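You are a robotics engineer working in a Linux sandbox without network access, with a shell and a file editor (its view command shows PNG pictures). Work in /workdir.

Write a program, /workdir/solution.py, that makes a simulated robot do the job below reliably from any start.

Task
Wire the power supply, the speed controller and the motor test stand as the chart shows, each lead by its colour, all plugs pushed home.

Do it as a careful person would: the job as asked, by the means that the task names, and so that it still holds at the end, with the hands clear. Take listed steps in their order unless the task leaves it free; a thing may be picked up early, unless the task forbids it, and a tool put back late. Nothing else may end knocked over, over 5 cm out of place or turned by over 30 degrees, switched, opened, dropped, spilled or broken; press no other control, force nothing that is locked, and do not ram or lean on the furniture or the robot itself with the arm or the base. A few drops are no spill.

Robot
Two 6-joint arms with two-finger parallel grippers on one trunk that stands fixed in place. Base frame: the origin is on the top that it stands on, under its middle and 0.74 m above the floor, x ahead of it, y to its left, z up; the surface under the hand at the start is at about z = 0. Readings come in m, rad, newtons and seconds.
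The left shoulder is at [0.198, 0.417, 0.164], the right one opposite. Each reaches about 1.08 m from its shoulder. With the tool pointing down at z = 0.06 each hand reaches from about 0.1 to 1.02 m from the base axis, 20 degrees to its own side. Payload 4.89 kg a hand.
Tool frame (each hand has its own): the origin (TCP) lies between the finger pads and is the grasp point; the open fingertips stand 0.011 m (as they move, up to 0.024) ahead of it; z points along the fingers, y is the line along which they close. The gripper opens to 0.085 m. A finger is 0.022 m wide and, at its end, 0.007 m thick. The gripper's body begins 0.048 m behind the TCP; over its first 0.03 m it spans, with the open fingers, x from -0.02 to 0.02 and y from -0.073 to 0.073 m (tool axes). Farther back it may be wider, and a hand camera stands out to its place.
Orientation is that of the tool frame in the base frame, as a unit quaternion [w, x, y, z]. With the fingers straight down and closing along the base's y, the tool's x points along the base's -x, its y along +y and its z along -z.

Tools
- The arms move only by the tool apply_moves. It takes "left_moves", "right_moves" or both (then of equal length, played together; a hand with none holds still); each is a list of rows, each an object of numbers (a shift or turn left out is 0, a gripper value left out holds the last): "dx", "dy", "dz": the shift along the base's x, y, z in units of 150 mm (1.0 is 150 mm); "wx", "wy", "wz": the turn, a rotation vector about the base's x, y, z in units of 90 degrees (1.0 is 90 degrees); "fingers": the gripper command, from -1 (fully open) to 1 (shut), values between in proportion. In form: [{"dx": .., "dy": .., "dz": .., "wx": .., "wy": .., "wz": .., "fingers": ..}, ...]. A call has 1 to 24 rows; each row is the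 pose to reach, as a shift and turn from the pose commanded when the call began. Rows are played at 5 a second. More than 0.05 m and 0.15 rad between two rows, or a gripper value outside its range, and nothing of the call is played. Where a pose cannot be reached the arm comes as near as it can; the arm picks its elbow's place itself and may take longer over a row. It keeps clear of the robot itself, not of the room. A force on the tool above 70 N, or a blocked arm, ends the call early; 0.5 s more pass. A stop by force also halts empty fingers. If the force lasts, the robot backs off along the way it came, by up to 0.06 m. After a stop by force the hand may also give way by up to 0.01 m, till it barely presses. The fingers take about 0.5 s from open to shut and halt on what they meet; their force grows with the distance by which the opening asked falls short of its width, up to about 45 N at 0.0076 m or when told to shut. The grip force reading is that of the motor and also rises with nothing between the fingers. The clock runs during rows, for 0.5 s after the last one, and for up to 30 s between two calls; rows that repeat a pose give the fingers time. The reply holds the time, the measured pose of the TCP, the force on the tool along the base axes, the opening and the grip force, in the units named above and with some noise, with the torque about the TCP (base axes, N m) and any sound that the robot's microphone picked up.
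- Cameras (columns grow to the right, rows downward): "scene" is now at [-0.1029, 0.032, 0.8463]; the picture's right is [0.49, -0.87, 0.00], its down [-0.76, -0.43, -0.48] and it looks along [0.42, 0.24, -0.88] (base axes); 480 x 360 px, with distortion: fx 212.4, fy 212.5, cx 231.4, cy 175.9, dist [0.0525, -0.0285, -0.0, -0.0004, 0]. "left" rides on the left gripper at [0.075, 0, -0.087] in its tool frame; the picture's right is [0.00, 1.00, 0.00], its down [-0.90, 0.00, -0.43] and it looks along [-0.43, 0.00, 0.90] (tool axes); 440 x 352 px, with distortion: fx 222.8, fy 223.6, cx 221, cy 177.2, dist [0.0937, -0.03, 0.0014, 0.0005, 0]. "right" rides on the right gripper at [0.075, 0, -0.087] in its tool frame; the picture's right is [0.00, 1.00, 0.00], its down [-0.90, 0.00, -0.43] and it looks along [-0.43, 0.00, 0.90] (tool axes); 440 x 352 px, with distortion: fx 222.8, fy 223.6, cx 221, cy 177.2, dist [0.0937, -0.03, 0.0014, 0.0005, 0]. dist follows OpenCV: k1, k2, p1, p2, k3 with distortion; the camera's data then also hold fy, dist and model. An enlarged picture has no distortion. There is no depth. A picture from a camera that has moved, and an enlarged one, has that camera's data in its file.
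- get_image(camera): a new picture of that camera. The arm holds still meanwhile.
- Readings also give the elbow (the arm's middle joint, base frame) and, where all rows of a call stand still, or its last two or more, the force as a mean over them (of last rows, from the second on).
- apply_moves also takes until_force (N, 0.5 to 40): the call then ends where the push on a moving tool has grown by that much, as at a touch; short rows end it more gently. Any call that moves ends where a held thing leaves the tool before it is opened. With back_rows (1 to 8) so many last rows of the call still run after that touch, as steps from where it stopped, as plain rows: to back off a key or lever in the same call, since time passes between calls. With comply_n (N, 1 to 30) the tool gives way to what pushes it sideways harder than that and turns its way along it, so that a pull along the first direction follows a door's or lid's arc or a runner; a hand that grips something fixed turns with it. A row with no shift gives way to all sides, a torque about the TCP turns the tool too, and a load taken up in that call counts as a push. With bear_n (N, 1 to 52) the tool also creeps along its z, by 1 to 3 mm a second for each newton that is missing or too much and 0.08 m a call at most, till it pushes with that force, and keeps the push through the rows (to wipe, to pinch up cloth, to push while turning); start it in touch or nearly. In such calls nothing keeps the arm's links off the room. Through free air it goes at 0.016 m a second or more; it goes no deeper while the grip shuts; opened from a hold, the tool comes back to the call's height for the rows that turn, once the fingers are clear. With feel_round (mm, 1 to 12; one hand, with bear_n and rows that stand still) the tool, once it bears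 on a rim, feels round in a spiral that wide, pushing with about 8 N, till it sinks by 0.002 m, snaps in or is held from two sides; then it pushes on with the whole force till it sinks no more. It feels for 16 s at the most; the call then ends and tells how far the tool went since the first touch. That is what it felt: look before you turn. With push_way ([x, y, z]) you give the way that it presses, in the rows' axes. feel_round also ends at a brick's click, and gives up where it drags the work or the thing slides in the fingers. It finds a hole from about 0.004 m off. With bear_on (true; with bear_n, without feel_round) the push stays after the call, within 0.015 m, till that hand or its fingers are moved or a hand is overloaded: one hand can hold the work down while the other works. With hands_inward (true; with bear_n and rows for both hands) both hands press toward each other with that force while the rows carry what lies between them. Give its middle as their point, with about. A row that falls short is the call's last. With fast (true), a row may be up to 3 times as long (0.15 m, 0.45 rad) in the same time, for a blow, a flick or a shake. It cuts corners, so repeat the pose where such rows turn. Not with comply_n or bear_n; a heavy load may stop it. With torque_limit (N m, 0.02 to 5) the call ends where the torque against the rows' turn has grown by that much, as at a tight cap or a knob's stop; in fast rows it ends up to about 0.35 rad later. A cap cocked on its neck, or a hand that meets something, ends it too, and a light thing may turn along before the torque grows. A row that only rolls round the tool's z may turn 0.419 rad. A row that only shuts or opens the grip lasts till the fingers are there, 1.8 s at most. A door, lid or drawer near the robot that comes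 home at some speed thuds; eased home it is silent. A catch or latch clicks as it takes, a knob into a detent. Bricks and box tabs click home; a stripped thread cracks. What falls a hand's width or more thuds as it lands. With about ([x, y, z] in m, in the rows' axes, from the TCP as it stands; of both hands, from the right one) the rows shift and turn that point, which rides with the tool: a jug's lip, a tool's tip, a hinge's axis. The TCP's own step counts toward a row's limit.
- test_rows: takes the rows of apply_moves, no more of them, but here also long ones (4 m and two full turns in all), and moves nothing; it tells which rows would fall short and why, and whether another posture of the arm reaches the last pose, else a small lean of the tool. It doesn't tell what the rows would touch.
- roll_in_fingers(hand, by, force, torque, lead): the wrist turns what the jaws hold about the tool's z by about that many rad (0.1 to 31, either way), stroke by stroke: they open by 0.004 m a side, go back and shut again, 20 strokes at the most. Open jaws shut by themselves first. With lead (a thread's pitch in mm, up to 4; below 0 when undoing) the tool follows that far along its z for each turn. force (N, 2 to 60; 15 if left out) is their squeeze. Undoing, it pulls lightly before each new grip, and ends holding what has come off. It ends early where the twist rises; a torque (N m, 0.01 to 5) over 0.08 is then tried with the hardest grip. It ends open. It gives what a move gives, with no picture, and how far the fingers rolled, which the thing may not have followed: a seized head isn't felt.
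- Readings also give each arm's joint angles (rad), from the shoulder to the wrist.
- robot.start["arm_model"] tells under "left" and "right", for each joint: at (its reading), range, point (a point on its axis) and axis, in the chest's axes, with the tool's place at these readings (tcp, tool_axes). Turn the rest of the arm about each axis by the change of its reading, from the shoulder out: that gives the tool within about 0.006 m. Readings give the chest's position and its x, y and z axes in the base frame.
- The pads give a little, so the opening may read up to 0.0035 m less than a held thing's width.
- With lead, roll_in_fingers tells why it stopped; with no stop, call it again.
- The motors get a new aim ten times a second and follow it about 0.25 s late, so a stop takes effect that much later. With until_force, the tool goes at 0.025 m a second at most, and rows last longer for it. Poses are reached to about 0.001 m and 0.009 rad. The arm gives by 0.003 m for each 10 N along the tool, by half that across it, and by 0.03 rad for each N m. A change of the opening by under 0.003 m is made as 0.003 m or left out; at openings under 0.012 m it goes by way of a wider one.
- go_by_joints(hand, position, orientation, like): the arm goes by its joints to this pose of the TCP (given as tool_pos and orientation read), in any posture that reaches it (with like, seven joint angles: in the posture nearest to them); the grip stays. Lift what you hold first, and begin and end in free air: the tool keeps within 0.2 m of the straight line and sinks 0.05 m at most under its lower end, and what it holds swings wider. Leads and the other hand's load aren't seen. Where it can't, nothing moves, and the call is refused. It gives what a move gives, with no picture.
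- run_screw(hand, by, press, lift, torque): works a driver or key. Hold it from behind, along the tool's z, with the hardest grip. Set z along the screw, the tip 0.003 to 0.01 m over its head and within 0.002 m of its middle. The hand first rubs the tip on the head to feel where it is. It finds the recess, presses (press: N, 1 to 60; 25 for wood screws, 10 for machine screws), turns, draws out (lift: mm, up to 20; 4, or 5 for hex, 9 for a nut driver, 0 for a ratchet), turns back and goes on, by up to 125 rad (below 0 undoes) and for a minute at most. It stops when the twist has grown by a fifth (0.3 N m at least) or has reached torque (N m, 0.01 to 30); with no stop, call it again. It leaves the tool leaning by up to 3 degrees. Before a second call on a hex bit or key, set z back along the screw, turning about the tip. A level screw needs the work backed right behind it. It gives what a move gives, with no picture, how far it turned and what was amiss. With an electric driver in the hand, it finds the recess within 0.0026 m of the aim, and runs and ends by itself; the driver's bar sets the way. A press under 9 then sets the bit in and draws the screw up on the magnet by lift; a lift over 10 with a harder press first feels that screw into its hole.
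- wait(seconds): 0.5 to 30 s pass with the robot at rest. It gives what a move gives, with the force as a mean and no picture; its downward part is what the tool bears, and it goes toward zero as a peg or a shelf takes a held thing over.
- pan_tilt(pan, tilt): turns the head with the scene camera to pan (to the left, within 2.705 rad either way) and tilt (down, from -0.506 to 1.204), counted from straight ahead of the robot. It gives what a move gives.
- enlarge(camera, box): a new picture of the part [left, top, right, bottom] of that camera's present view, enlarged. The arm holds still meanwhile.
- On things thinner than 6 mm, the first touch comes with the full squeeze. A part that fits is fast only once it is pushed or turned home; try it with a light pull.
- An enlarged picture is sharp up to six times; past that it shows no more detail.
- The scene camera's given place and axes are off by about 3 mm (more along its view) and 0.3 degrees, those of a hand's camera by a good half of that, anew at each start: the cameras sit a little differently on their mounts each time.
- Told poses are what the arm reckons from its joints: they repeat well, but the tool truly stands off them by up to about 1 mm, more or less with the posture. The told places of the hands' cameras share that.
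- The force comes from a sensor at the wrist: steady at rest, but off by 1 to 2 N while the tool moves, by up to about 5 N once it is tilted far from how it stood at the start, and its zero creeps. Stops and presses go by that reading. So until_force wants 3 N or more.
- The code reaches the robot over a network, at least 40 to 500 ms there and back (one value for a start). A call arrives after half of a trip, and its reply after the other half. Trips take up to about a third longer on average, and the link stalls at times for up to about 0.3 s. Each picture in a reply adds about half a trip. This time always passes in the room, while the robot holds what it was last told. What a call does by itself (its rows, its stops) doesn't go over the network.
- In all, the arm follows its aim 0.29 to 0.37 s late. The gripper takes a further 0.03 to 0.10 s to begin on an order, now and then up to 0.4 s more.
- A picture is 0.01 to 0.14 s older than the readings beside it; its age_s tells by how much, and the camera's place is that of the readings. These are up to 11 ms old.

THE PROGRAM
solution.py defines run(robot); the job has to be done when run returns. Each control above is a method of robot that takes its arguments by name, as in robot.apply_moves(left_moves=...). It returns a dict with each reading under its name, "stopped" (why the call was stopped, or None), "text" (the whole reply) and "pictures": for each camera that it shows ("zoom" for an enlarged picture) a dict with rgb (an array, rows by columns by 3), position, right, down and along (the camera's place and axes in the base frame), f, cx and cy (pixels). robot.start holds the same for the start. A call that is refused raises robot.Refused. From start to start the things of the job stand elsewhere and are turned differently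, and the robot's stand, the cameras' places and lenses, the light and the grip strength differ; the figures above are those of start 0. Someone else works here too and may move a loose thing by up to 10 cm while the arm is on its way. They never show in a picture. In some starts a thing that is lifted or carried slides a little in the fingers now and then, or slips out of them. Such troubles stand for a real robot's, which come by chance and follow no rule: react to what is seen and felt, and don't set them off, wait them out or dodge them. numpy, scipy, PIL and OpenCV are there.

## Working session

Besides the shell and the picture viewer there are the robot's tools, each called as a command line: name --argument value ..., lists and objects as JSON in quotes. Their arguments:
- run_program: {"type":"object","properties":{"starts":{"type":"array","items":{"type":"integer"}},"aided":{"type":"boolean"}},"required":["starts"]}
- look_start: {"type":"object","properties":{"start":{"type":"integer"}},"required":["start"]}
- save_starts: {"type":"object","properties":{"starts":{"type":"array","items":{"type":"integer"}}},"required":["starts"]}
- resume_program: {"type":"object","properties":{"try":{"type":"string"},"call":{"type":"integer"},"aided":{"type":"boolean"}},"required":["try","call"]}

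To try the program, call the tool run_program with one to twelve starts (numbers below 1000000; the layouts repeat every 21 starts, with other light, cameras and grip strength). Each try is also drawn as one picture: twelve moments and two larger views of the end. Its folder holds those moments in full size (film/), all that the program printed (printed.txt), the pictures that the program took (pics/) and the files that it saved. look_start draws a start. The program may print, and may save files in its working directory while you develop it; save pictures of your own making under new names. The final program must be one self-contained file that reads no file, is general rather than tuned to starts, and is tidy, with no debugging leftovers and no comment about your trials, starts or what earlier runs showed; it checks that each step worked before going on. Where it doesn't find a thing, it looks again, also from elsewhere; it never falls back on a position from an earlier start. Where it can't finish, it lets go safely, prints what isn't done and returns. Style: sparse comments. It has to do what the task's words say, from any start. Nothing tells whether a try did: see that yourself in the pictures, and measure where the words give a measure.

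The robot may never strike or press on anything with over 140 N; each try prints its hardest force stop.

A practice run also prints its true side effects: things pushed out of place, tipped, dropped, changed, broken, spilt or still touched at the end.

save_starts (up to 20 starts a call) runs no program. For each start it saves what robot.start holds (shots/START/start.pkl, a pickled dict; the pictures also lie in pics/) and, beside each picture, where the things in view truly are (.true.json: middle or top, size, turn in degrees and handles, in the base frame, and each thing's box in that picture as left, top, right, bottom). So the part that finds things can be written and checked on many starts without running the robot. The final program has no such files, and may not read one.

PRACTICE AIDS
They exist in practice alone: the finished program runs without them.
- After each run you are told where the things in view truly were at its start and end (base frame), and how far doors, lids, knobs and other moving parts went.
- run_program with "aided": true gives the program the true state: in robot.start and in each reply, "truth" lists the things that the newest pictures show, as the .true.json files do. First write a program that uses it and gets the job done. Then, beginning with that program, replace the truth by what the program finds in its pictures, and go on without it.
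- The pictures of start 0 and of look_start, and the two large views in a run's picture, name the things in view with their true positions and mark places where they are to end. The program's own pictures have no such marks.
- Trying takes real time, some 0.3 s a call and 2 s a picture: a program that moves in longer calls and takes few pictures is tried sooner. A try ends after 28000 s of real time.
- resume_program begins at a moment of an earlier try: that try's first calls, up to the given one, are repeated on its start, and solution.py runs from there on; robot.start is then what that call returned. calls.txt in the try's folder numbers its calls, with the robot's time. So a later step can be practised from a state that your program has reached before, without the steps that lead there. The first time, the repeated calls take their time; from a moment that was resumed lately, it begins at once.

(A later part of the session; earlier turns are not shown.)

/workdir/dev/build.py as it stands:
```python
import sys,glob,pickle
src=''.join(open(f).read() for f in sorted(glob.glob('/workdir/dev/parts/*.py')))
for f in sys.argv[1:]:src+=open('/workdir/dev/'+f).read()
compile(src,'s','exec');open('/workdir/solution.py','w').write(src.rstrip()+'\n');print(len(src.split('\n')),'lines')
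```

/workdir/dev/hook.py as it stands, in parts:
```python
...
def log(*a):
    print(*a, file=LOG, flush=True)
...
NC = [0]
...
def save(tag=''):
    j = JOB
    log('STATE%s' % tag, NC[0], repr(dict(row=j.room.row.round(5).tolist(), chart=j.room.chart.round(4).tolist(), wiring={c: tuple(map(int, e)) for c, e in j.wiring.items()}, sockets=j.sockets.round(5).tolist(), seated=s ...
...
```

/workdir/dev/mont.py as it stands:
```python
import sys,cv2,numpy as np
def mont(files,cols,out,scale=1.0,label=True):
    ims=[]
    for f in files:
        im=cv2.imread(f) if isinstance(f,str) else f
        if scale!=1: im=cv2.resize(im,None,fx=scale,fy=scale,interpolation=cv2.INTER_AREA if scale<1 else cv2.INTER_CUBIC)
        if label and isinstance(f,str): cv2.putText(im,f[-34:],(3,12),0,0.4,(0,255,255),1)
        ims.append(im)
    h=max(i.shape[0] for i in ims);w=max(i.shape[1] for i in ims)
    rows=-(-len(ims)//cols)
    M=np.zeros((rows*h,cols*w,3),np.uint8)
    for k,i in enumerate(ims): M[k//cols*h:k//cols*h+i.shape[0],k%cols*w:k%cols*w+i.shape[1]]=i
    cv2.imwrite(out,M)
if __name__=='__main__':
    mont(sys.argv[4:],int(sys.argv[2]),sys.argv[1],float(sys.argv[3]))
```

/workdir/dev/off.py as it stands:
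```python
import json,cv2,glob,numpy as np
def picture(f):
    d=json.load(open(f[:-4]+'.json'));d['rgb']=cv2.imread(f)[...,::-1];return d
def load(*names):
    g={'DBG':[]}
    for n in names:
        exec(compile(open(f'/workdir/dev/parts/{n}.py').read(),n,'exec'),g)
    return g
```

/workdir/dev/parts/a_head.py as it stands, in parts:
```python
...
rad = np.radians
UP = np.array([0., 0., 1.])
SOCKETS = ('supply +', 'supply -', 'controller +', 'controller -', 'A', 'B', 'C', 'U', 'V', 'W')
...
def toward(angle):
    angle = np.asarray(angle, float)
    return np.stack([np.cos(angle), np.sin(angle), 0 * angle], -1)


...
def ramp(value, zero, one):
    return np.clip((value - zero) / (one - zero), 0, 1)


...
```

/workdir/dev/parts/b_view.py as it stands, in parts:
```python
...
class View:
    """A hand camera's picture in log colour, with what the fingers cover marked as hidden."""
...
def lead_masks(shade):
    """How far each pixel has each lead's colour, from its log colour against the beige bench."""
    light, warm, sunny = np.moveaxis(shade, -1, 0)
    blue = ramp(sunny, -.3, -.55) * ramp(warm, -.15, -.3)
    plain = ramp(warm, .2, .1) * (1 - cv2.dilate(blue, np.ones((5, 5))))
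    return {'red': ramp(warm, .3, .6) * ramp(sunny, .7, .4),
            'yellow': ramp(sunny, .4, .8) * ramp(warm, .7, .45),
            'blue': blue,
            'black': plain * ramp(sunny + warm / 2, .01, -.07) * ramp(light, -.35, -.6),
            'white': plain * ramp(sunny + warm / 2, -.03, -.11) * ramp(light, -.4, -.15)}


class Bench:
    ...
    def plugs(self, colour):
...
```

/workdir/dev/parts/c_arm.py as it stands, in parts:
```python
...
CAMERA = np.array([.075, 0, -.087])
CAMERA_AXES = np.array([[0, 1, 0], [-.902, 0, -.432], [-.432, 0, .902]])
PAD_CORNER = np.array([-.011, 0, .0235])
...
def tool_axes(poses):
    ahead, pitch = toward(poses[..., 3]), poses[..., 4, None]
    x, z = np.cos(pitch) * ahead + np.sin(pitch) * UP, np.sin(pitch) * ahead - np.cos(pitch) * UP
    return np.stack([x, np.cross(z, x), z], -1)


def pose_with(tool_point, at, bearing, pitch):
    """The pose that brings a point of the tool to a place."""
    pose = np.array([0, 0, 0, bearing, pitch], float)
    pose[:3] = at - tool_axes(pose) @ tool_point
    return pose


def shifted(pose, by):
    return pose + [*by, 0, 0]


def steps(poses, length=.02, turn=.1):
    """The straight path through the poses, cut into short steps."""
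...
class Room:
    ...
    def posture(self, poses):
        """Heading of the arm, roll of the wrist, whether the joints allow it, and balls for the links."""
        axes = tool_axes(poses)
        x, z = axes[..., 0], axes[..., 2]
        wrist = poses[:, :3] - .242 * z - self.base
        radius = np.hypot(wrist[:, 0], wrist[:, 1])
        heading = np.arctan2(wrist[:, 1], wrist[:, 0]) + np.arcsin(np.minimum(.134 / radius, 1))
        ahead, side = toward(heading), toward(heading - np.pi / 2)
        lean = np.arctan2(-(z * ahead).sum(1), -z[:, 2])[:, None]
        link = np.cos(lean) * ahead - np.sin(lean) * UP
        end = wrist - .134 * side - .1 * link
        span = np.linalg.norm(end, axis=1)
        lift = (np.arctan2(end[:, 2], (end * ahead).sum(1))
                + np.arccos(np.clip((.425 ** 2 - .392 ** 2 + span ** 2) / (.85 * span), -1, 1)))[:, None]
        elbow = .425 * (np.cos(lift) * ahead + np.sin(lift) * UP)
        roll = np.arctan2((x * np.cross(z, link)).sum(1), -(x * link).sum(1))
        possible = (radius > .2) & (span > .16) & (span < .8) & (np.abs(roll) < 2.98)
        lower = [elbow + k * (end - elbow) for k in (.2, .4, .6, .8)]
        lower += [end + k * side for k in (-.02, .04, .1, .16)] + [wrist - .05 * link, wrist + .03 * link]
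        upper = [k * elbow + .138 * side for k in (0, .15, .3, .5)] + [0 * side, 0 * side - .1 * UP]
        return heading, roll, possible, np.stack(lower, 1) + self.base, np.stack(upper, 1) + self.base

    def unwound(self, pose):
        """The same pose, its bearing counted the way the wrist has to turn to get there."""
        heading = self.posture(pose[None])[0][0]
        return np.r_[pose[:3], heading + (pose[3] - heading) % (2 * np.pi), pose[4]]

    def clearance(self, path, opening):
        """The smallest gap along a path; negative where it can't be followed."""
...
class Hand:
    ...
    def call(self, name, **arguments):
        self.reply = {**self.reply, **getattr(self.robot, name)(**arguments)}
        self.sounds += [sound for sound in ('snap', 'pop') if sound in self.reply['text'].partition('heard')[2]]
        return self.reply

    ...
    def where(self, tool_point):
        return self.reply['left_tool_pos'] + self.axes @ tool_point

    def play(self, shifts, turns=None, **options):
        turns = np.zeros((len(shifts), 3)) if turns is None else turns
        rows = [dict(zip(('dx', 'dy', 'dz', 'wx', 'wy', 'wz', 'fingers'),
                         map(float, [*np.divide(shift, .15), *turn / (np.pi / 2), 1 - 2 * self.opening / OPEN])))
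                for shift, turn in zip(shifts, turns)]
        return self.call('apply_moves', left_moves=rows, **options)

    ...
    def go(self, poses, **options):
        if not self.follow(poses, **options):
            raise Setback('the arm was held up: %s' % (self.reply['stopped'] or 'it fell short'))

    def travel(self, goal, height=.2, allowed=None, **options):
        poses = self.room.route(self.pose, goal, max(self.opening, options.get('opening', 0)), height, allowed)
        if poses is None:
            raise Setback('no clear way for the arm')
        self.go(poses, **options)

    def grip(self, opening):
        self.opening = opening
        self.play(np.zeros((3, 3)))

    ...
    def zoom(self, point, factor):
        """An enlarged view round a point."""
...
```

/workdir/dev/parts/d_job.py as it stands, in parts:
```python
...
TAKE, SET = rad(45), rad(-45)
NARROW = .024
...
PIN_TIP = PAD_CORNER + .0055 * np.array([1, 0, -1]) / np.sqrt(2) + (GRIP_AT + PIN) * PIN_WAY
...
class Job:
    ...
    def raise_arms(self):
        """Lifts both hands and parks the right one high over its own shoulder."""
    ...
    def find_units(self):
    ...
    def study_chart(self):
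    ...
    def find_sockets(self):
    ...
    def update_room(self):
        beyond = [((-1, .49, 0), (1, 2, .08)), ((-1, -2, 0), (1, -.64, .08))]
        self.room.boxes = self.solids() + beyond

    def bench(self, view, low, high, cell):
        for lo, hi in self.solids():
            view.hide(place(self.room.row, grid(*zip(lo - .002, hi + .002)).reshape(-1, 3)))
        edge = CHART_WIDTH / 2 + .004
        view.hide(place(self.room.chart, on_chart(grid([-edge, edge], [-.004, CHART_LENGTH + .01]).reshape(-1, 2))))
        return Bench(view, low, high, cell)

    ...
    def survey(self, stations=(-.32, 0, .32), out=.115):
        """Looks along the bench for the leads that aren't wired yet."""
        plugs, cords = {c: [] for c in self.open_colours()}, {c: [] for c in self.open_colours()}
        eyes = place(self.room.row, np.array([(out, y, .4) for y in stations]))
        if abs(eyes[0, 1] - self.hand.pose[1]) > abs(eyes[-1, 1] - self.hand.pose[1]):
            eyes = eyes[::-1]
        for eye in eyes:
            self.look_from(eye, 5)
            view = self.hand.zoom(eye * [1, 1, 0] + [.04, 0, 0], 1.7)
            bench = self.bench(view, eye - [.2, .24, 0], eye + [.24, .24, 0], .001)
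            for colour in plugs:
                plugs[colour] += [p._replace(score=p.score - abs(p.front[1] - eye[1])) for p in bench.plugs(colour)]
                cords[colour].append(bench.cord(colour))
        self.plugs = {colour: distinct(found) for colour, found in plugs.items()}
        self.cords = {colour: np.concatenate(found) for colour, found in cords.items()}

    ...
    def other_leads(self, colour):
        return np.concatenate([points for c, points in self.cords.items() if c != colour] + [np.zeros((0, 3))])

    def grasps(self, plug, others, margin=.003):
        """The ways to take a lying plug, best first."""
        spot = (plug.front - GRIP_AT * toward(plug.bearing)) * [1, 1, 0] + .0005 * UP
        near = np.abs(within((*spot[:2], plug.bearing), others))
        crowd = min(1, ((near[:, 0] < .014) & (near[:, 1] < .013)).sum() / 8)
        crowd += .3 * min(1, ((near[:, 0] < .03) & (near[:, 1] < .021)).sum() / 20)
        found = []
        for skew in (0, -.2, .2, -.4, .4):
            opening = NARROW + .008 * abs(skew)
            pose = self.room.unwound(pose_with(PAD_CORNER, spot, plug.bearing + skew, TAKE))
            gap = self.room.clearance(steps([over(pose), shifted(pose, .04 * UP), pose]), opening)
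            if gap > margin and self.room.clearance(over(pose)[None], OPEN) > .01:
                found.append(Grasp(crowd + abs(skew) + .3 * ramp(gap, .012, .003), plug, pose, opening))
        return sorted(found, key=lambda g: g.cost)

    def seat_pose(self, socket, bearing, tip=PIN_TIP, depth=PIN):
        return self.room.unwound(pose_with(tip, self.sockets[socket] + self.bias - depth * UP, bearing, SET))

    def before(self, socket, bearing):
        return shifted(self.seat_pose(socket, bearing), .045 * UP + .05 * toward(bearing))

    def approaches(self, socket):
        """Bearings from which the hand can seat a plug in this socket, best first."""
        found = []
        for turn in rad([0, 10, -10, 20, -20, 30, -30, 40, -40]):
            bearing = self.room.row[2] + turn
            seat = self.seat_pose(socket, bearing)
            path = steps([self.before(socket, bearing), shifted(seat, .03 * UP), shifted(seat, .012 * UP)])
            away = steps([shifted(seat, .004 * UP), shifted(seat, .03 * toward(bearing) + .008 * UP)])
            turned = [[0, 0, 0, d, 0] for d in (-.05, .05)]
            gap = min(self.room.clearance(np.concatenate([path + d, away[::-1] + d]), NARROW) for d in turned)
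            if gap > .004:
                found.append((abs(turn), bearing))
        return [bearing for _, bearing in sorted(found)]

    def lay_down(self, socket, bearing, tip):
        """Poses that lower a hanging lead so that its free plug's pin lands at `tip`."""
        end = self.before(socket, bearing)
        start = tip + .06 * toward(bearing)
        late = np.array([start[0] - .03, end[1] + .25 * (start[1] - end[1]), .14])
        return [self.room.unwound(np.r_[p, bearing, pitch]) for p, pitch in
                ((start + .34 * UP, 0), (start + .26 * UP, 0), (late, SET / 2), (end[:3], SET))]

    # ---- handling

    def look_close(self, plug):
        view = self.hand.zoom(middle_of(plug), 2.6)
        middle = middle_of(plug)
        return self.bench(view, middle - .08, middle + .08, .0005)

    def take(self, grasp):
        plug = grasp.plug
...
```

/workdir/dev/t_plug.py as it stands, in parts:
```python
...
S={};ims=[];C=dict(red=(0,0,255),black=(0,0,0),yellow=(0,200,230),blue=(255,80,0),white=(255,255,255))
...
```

View /workdir/dev/m1.png

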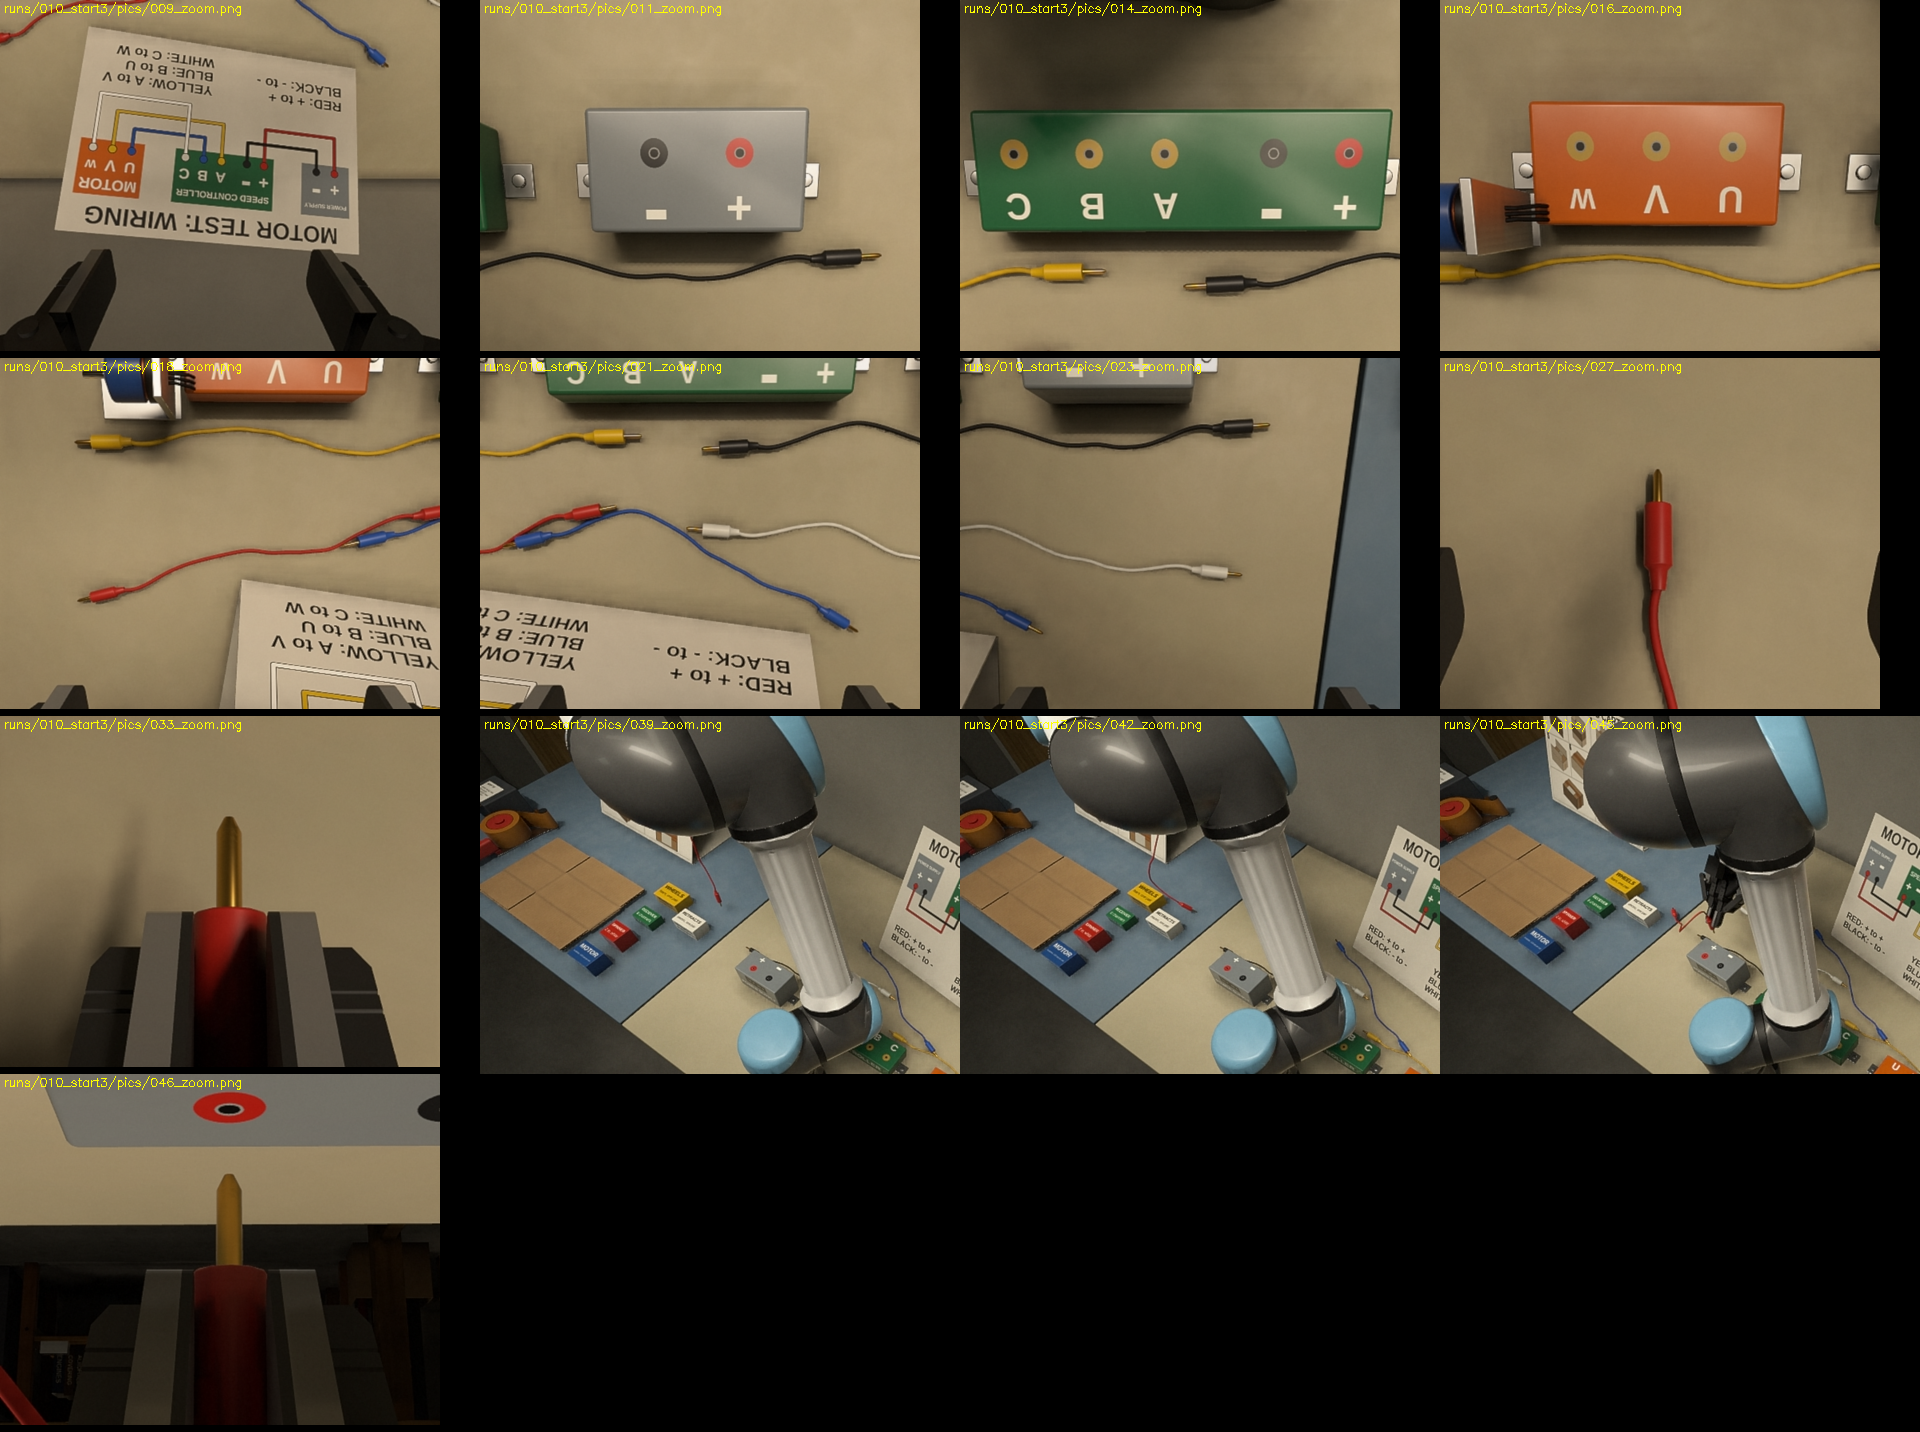

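View /workdir/runs/010_start3/film.png

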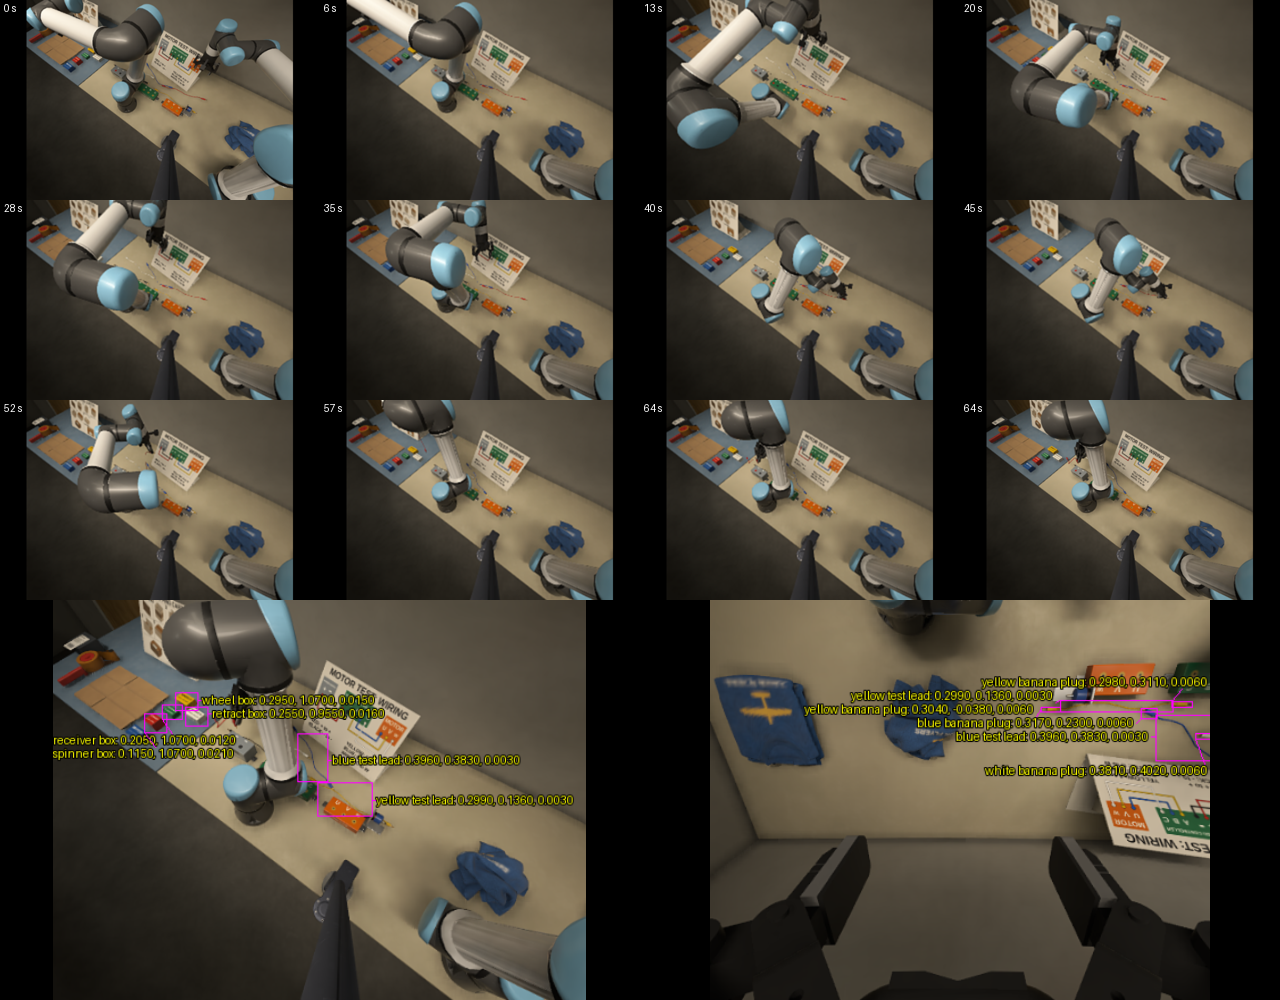

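```bash
cd /workdir/dev; cat >> off.py <<'E'
import pickle,re,ast
class Fake:
    def __init__(s,k=0):s.start=pickle.load(open(f'/workdir/shots/{k}/start.pkl','rb'))
def state(D,n=0):
    L=[l for l in open(D+'/log.txt') if l.startswith('STATE')][n];return ast.literal_eval(L[L.index('{'):])
def job(g,D,n=0):
    j=g['Job'](Fake());d=state(D,n)
    j.room.row=np.array(d['row']);j.room.chart=np.array(d['chart']);j.wiring=d['wiring'];j.sockets=np.array(d['sockets']);j.seated=set(d['seated']);j.bias=np.array(d['bias']);j.update_room();return j
ALL=('a_head','b_view','c_arm','d_job')
np.set_printoptions(precision=4,suppress=True,linewidth=200)
E
cat > t3.py <<'E'
from off import *
from mont import mont
g=load(*ALL);globals().update(g);D='../runs/010_start3';j=job(g,D)
for gap in(.025,.029,.033,.038,.045):
  for y,b in((.4,275),(.32,88)):
    o=[]
    for th in(45,30):
      for sk in(0,-.2,-.4,-.6,-.8):
        sk=sk if b>180 else -sk
        p=j.room.unwound(pose_with(PAD_CORNER,np.array([.2686+gap,y,.0005]),rad(b)+sk,rad(th)))
        o.append(round(j.room.clearance(steps([shifted(p,.04*UP),p]),.024+.008*abs(sk))*1000))
    print(gap,b,o)
ims=[]
for f in('021','023'):
    v=View(picture(f'{D}/pics/{f}_zoom.png'));b=j.bench(v,v.eye-[.1,.22,0],v.eye+[.1,.22,0],.001)
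    print([(p.front,p.score) for p in b.plugs('black')])
    ims+=[cv2.applyColorMap(np.uint8(np.clip(x,0,255)),cv2.COLORMAP_TURBO) for x in(b.shade[...,0]*100+200,(b.shade[...,2]+b.shade[...,1]/2)*500+128,b.masks['black']*255)]
mont(ims,3,'m1.png',1.4)
E
python3 t3.py
```

```text
0.025 275 [-12, -9, -6, -1, -2, -8, -5, -4, -3, -4]
0.025 88 [-12, -8, -1, -1, -2, -7, -5, -2, -3, -4]
0.029 275 [-11, -9, -2, 3, 2, -5, -5, 0, 1, 0]
0.029 88 [-10, -8, 1, 3, 2, -5, -5, 1, 1, 0]
0.033 275 [-9, -6, -1, 7, 6, -5, -2, 1, 4, 4]
0.033 88 [-9, -4, 5, 7, 6, -5, -1, 2, 5, 4]
0.038 275 [-9, -1, 4, 12, 11, -1, 1, 5, 8, 9]
0.038 88 [-7, 1, 10, 12, 11, 0, 1, 7, 9, 9]
0.045 275 [-2, 0, 10, 19, 18, 1, 5, 12, 15, 16]
0.045 88 [-1, 4, 16, 19, 18, 1, 6, 13, 15, 16]
[(array([0.3063, 0.4052, 0.006 ]), np.float32(1.1272925))]
[(array([0.288 , 0.7773, 0.006 ]), np.float32(1.0556238))]
```

View /workdir/dev/m1.png

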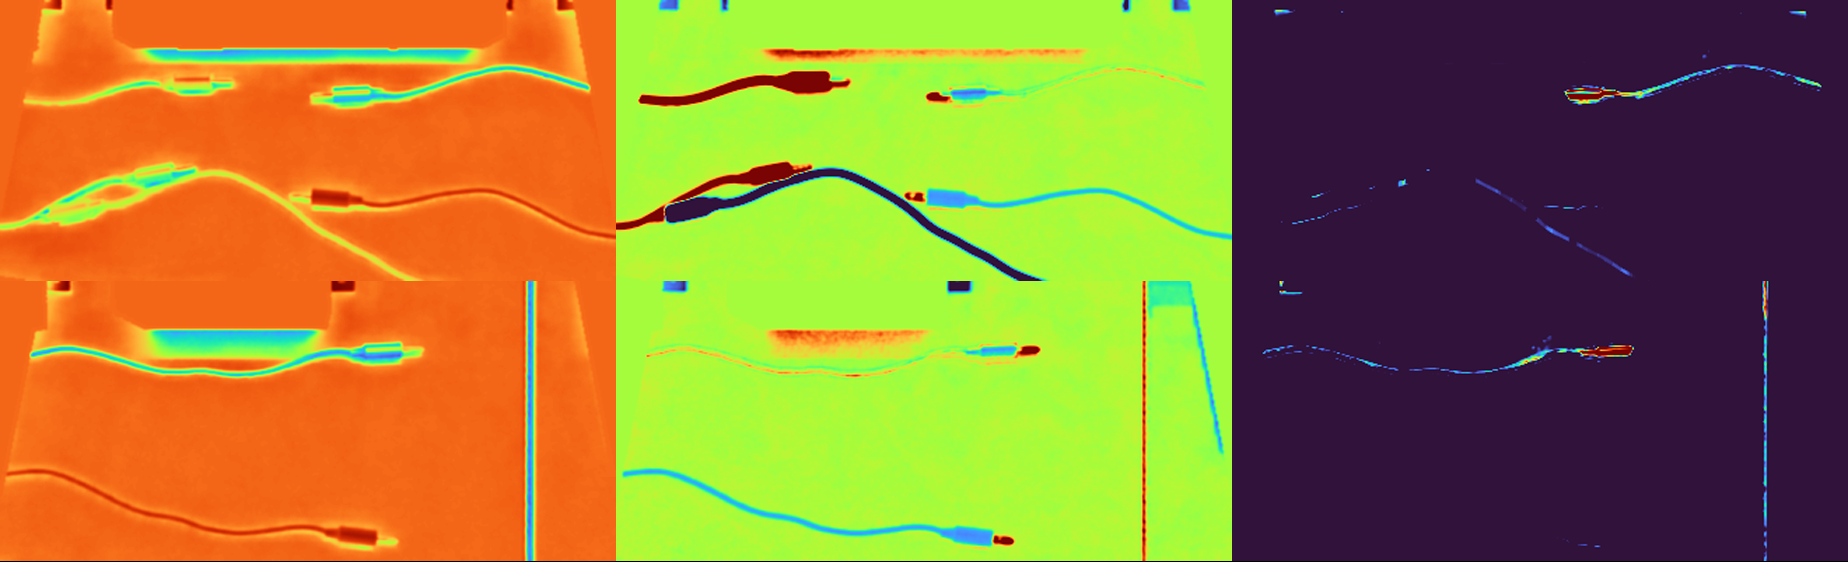

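```bash
cd /workdir/dev; python3 - <<'E'
p='parts/b_view.py';s=open(p).read()
s=s.replace("plain * ramp(sunny + warm / 2, .01, -.07) * ramp(light, -.35, -.6)","plain * ramp(sunny + warm / 2 + .08 * light, -.02, -.11) * ramp(light, -.35, -.6)")
open(p,'w').write(s)
p='parts/c_arm.py';s=open(p).read()
s=s.replace("np.abs(roll) < 2.98","np.abs(roll) < 3.03")
open(p,'w').write(s)
p='parts/d_job.py';s=open(p).read()
s=s.replace("for skew in (0, -.2, .2, -.4, .4):","for skew in (0, -.2, .2, -.4, .4, -.6, .6):").replace("NARROW + .008 * abs(skew)","NARROW + .016 * skew ** 2").replace("margin=.003","margin=.002")
s=s.replace("for d in (-.05, .05)","for d in (-.03, .03)").replace("eye * [1, 1, 0] + [.04, 0, 0], 1.7","eye * [1, 1, 0] + [.015, 0, 0], 1.6")
a=s.index("        start = tip + .06");b=s.index("    # ---- handling")
s=s[:a]+'''        start = tip + .05 * toward(bearing)
        poses = [np.r_[start[0], start[1] + k * (end[1] - start[1]), z, bearing, pitch]
                 for k, z, pitch in ((-.1, .33, 0), (.5, .22, SET / 3), (.9, .15, SET * .8))]
        return [self.room.unwound(p) for p in poses] + [end]

'''+s[b:]
open(p,'w').write(s)
E
python3 t_plug.py | tail -17 | cut -c1-150 | grep -v "^[0-9]* [0-9.]*s $" | sed 's/[a-z]* [0-9.]* !3[67][0-9]mm [-0-9]*,\?//g'
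cat >> hook.py <<'E'
def watch(eye=(.5, -.22, .42), at=(.28, .4, .05)):
    r = JOB.hand.reply; q = r['right_orientation']; R0 = Rotation.from_quat([*q[1:], q[0]]).as_matrix(); d = np.subtract(at, eye)
    pose = pose_with(CAMERA, np.array(eye), np.arctan2(d[1], d[0]), np.arctan2(np.hypot(*d[:2]), -d[2]) + rad(12))
    turn = Rotation.from_matrix(tool_axes(pose) @ R0.T).as_rotvec() / (np.pi / 2); sh = (pose[:3] - r['right_tool_pos']) / .15
    JOB.hand.call('apply_moves', right_moves=[dict(zip(('dx', 'dy', 'dz', 'wx', 'wy', 'wz'), map(float, np.r_[sh, turn] * k / 20))) for k in range(1, 21)])
def side(P=None, k=2.5):
    r = JOB.hand.reply; q = r['right_orientation']; R0 = Rotation.from_quat([*q[1:], q[0]]).as_matrix()
    if P is None: P = JOB.hand.pose[:3] * [1, 1, .6]
    l = CAMERA_AXES @ (R0.T @ (np.array(P) - r['right_tool_pos']) - CAMERA)
    u = np.clip(222.8 * l[0] / l[2] + 221, 220 / k, 440 - 220 / k); v = np.clip(222.8 * l[1] / l[2] + 177, 176 / k, 352 - 176 / k)
    JOB.robot.enlarge(camera='right', box=[int(u - 220 / k), int(v - 176 / k), int(u + 220 / k), int(v + 176 / k)]); NC[0] += 1
    log('%3d side' % NC[0])
E
cat > x2.py <<'E'
def press(h,n,rows=4,**k):
    h.play(np.zeros((rows,3)),bear_n=n,push_way=[0,0,-1],**k);log('      tip',h.where(PIN_TIP))
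def seat(j,s,b):
    h=j.hand;h.zoom(h.where(PIN_TIP),4)
    p=j.seat_pose(s,b,depth=-.003);h.go([shifted(p,.012*UP),p],step=.012,rest=2);h.go([p]);log('      tip',h.where(PIN_TIP),'socket',j.sockets[s]);h.zoom(h.where(PIN_TIP),4)
    for n in(6,12,18,22):press(h,n)
    h.zoom(h.where(PIN_TIP),4);h.play([[0,0,.004]]*2);h.grip(NARROW);j.seated.add(s);j.update_room()
    p=h.pose;h.go([shifted(p,.03*toward(b)+.008*UP),j.before(s,b)],step=.02);side()
def run(robot):
    j=Job(robot);h=j.hand
    j.raise_arms();j.find_units();j.study_chart();j.find_sockets();watch();j.survey();save()
    for c,P in j.plugs.items():
        for p in P:log(c,p.front[:2],round(np.degrees(p.bearing)),round(p.score,2),[round(float(g.cost),2) for g in j.grasps(p,j.other_leads(c))])
    for k in range(10):log(SOCKETS[k],np.degrees(j.approaches(k)).round())
    G=sorted([g for p in j.plugs['yellow'] for g in j.grasps(p,j.other_leads('yellow'))],key=lambda g:g.cost)
    g=G[0];log('take',g);j.take(g);save();h.zoom(h.where(PIN_TIP),4)
    s=8;b=j.approaches(s)[0];S=j.sockets[s]
    tip=np.array([S[0]+.135,S[1]-.26,0]);P=j.lay_down(s,b,tip);log('tip',tip,P,j.room.clearance(steps(P),.012))
    p=h.pose;h.go([np.r_[p[:2],.15,p[3:]],np.r_[.38,p[1],.34,p[3],0]],step=.025,rest=0);side()
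    h.travel(P[0],height=.34,step=.025);save();side(k=1.2)
    h.go(P[1:],step=.02);save();side(k=1.5);seat(j,s,b);save();j.survey([-.45]);log(j.plugs)
E
python3 build.py hook.py x2.py
```

```text
0 2.6s     red 1.08 !55mm 167
11 2.2s MISS white [0.38 0.58]
12 1.9s  MISS red [ 0.52 -0.17]
14 2.2s  
19 2.4s      
2 2.1s MISS yellow [0.13 0.08]
4 2.6s MISS red [ 0.41 -0.02]
5 2.3s yel 1.12 !35mm 176
8 2.2s 
blue [[1.4, 1.51, 1.63, 1.74, 1.77], [0.53, 1.37, 2.52, 4.56, 7.54], [0.0, 0.19, 0.81, 1.99, 3.24]]
white [[1.33, 1.43, 1.6, 1.7, 1.73], [0.37, 1.34, 2.59, 4.31, 5.84], [0.0, 0.1, 0.97, 2.37, 2.83]]
black [[1.47, 1.54, 1.64, 1.7, 1.72], [0.42, 1.05, 2.69, 4.57, 5.67], [0.0, 0.11, 0.71, 1.58, 3.24]]
red [[1.49, 1.61, 1.75, 1.77, 1.79], [0.24, 0.59, 2.33, 4.51, 6.33], [0.0, 0.58, 1.52, 2.7, 3.79]]
yellow [[1.51, 1.59, 1.7, 1.74, 1.75], [0.33, 0.98, 2.4, 3.97, 6.04], [0.0, 0.12, 0.83, 2.33, 3.15]]
778 lines
```

run_program --starts '[3]' --aided true

```text
start 3: the program ran to its end; ended at 86 s after 50 calls; force stops 0; side effects: none; picture: runs/011_start3/film.png
truly, at the start (base frame, m): red test lead middle [0.405, 0.114, 0.003]; red banana plug middle [0.363, 0.283, 0.006], turned 11.0 degrees; red banana plug middle [0.448, -0.054, 0.006], turned -167.0 degrees; black test lead middle [0.298, 0.591, 0.003]; black banana plug middle [0.289, 0.764, 0.006], turned 4.0 degrees; black banana plug middle [0.307, 0.417, 0.006], turned 5.0 degrees; yellow test lead middle [0.301, 0.137, 0.003]; blue test lead middle [0.403, 0.381, 0.003]; blue banana plug middle [0.391, 0.217, 0.006], turned 18.0 degrees; white test lead middle [0.399, 0.574, 0.003]; white banana plug middle [0.422, 0.747, 0.006], turned -6.0 degrees; white banana plug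 middle [0.381, 0.402, 0.006], turned -2.0 degrees; wiring chart middle [0.556, 0.287, 0.133], turned -98.0 degrees; retract box middle [0.255, 0.955, 0.016], turned -90.0 degrees; spinner box middle [0.115, 1.07, 0.021], turned -90.0 degrees; receiver box middle [0.205, 1.07, 0.012], turned -90.0 degrees
truly, at the end (base frame, m): red test lead middle [0.406, 0.115, 0.003]; red banana plug middle [0.362, 0.283, 0.006], turned 15.0 degrees; red banana plug middle [0.448, -0.054, 0.006], turned -173.0 degrees; black test lead middle [0.298, 0.591, 0.003]; black banana plug middle [0.307, 0.417, 0.006], turned 5.0 degrees; yellow test lead middle [0.287, 0.032, 0.025]; yellow banana plug middle [0.208, 0.129, 0.042], turned -42.0 degrees; yellow banana plug middle [0.427, -0.065, 0.006], turned -128.0 degrees; blue test lead middle [0.401, 0.383, 0.003]; blue banana plug middle [0.475, 0.538, 0.006], turned 147.0 degrees; blue banana plug middle [0.392, 0.221, 0.006], turned 17.0 degrees; white test lead middle [0.399, 0.574, 0.003]; white banana plug middle [0.381, 0.402, 0.006], turned -2.0 degrees; blue club t-shirt middle [0.339, -0.403, 0.024], its own corners (two of the hem, then the upper outer ends) [[0.271, -0.414, 0.001], [0.296, -0.412, 0.002], [0.372, -0.449, 0.001], [0.264, -0.294, 0.001]], the middle of its top edge [0.385, -0.354, 0.002], 21% lying open; wiring chart middle [0.565, 0.287, 0.133], turned -97.0 degrees
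```

```bash
cd /workdir; D=$(ls -dt runs/* | head -1); echo $D; sed -n '/^STATE/,$p' $D/log.txt | grep -v ^STATE | cut -c1-230; python3 dev/mont.py dev/m1.png 4 1.0 $(ls $D/pics/*zoom.png | tail -n +8)
```

```text
runs/011_start3
black [0.2879 0.7762] 93 1.44 []
black [0.3066 0.4066] 273 1.37 [0.62, 0.66]
red [ 0.4488 -0.0657] 284 1.61 [0.01, 0.22, 0.42]
red [0.3601 0.2941] 98 1.47 [1.3, 1.5, 1.5, 1.7, 1.9]
blue [0.4796 0.5477] 58 1.43 [0.32, 0.51, 0.68]
blue [0.3919 0.2066] 285 1.33 [1.5, 1.7, 1.96]
white [0.4215 0.7579] 82 1.63 [0.0, 0.2, 0.2, 0.4, 0.6, 0.6]
white [0.3786 0.3922] 265 1.43 [0.06, 0.26, 0.26, 0.46, 0.46, 0.66, 0.66]
yellow [ 0.3016 -0.0484] 271 1.61 []
yellow [0.2972 0.3206] 88 1.52 [0.74]
supply + [  0. -10.  10. -20.  20. -30.  30. -40.  40.]
supply - [  0. -10.  10. -20.  20. -30.  30. -40.  40.]
controller + [  0. -10.  10. -20.  20. -30.  30. -40.  40.]
controller - [  0. -10.  10. -20.  20. -30.  30. -40.]
A [  0. -10.  10. -20. -30. -40.]
B [-10. -20. -30. -40.]
C [-30.  30. -40.  40.]
U [  0. -10.  10.  20.  30.  40.]
V [  0. -10.  10.  20.  30.  40.]
W [20. 30. 40.]
take Grasp(cost=np.float64(0.745), plug=Plug(colour='yellow', front=array([0.2972, 0.3206, 0.006 ]), bearing=np.float64(1.5307963267948965), score=np.float64(1.5205613899230959)), pose=array([0.2995, 0.2918, 0.0249, 1.9308, 0.7854
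 21 take<run mv15 8s t40.6 p[0.3095 0.2633 0.1346] 111/45 j6 -0.56 F[ 0.7 -1.  -1.7] T[ 0.28  0.11 -0.01] w0.0853 g0  
 22 look_close<take enlarge 1s 
 23 take<run mv4 3s t42.3 p[0.3006 0.2943 0.0601] 101/45 j6 -0.72 F[ 1.  -1.3 -1.6] T[0.31 0.11 0.03] w0.0245 g0  
 24 take<run mv5 3s t44.1 p[0.3019 0.2925 0.0271] 102/45 j6 -0.72 F[ 0.9 -3.   5. ] T[0.17 0.36 0.08] w0.0245 g1  
 25 take<run mv3 5s t45.6 p[0.3014 0.2919 0.0269] 101/45 j6 -0.71 F[-0.1 -3.5  6.3] T[0.2  0.13 0.03] w0.0119 g42  
 26 take<run mv3 6s t47.0 p[0.3    0.2958 0.058 ] 101/45 j6 -0.73 F[ 1.2 -1.6 -1.9] T[0.37 0.14 0.03] w0.0119 g41  
 27 run enlarge 1s 
tip [ 0.3586 -0.1449  0.    ] [array([ 0.4086, -0.1708,  0.33  ,  0.0012,  0.    ]), array([ 0.4086, -0.0148,  0.22  ,  0.0012, -0.2618]), array([ 0.4086,  0.0892,  0.15  ,  0.0012, -0.6283]), array([ 0.2925,  0.1152,  0.1143,  0.
 28 run mv13 19s t50.5 p[0.3799 0.2958 0.3405] 101/0 j6 -1.40 F[ 0.2  0.  -1.4] T[ 0.01  0.05 -0.02] w0.0119 g42  
 29 side
 30 run mv20 27s t55.5 p[ 0.4091 -0.1711  0.3292] 0/0 j6 -2.30 F[ 0.9 -0.5 -0.7] T[ 0.06  0.13 -0.01] w0.0119 g42  
 31 side
 32 run mv13 19s t58.9 p[0.408  0.0151 0.2005] 0/-21 j6 -2.65 F[ 1.7  0.1 -1.1] T[-0.03  0.25  0.01] w0.0119 g42  
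 33 run mv13 20s t62.3 p[0.2924 0.1151 0.1141] 0/-45 j6 -2.87 F[ 2.7 -0.3 -2.7] T[-0.02  0.5   0.  ] w0.0119 g42  
 34 side
 35 run enlarge 2s 
 36 run mv8 14s t64.9 p[0.2426 0.1154 0.0885] -0/-45 j6 -2.84 F[ 2.  -0.2 -2. ] T[-0.04  0.38  0.  ] w0.0119 g42  
 37 run mv2 7s t66.1 p[0.2427 0.1153 0.0886] -0/-45 j6 -2.84 F[ 1.8 -0.3 -1.9] T[-0.02  0.35 -0.01] w0.0119 g42  
      tip [0.2239 0.1153 0.0432] socket [0.2236 0.1151 0.04  ]
 38 run enlarge 1s 
 39 run mv4 9s t67.8 p[0.2434 0.1147 0.0808] -0/-45 j6 -2.84 F[ 1.5 -0.3 -2.1] T[-0.03  0.33 -0.02] w0.0119 g42  
      tip [0.2246 0.1147 0.0354]
 40 run mv4 8s t69.3 p[0.2438 0.1146 0.0803] 0/-45 j6 -2.84 F[ 3.   0.5 13. ] T[-0.11  0.63  0.06] w0.0119 g42  
      tip [0.2246 0.1145 0.0351]
 41 run mv4 8s t70.8 p[0.2439 0.1147 0.0802] 0/-46 j6 -2.84 F[ 2.8  0.6 19.5] T[-0.09  0.76 -0.01] w0.0119 g42  
      tip [0.2246 0.1147 0.035 ]
 42 run mv4 9s t72.4 p[0.2439 0.1147 0.0802] -0/-46 j6 -2.84 F[ 2.6  0.3 19.6] T[-0.08  0.81  0.01] w0.0119 g42  
      tip [0.2245 0.1147 0.0351]
 43 run enlarge 1s 
 44 run mv2 6s t73.7 p[0.2434 0.1147 0.0804] -0/-45 j6 -2.84 F[ 3.2 -0.4  5.9] T[-0.06  0.47  0.03] w0.0119 g42  
 45 run mv3 9s t75.6 p[0.2435 0.1147 0.0804] 0/-45 j6 -2.84 F[ 1.9 -0.1 -2.1] T[-0.04  0.4   0.01] w0.0235 g0  
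 46 run mv5 5s t77.3 p[0.2914 0.1156 0.1115] -0/-45 j6 -2.86 F[ 1.6 -0.2 -2. ] T[-0.05  0.35  0.  ] w0.0235 g0  
 47 side
 48 look_from<survey mv17 9s t81.7 p[0.3533 0.0314 0.2519] 86/-21 j6 -1.14 F[-0.1  1.1 -0.5] T[-0.21  0.01  0.03] w0.0853 g0  
 49 look_from<survey mv16 8s t85.6 p[ 0.4059 -0.0591  0.3065] 180/5 j6 0.69 F[ 0.4 -0.3 -0.6] T[0.03 0.07 0.  ] w0.0853 g0  
 50 survey<run enlarge 1s 
{'black': [], 'red': [Plug(colour='red', front=array([ 0.4489, -0.0637,  0.006 ]), bearing=np.float64(4.9669219055841225), score=np.float64(1.7583236431962062))], 'blue': [], 'white': [], 'yellow': [Plug(colour='yellow', front=arr
```

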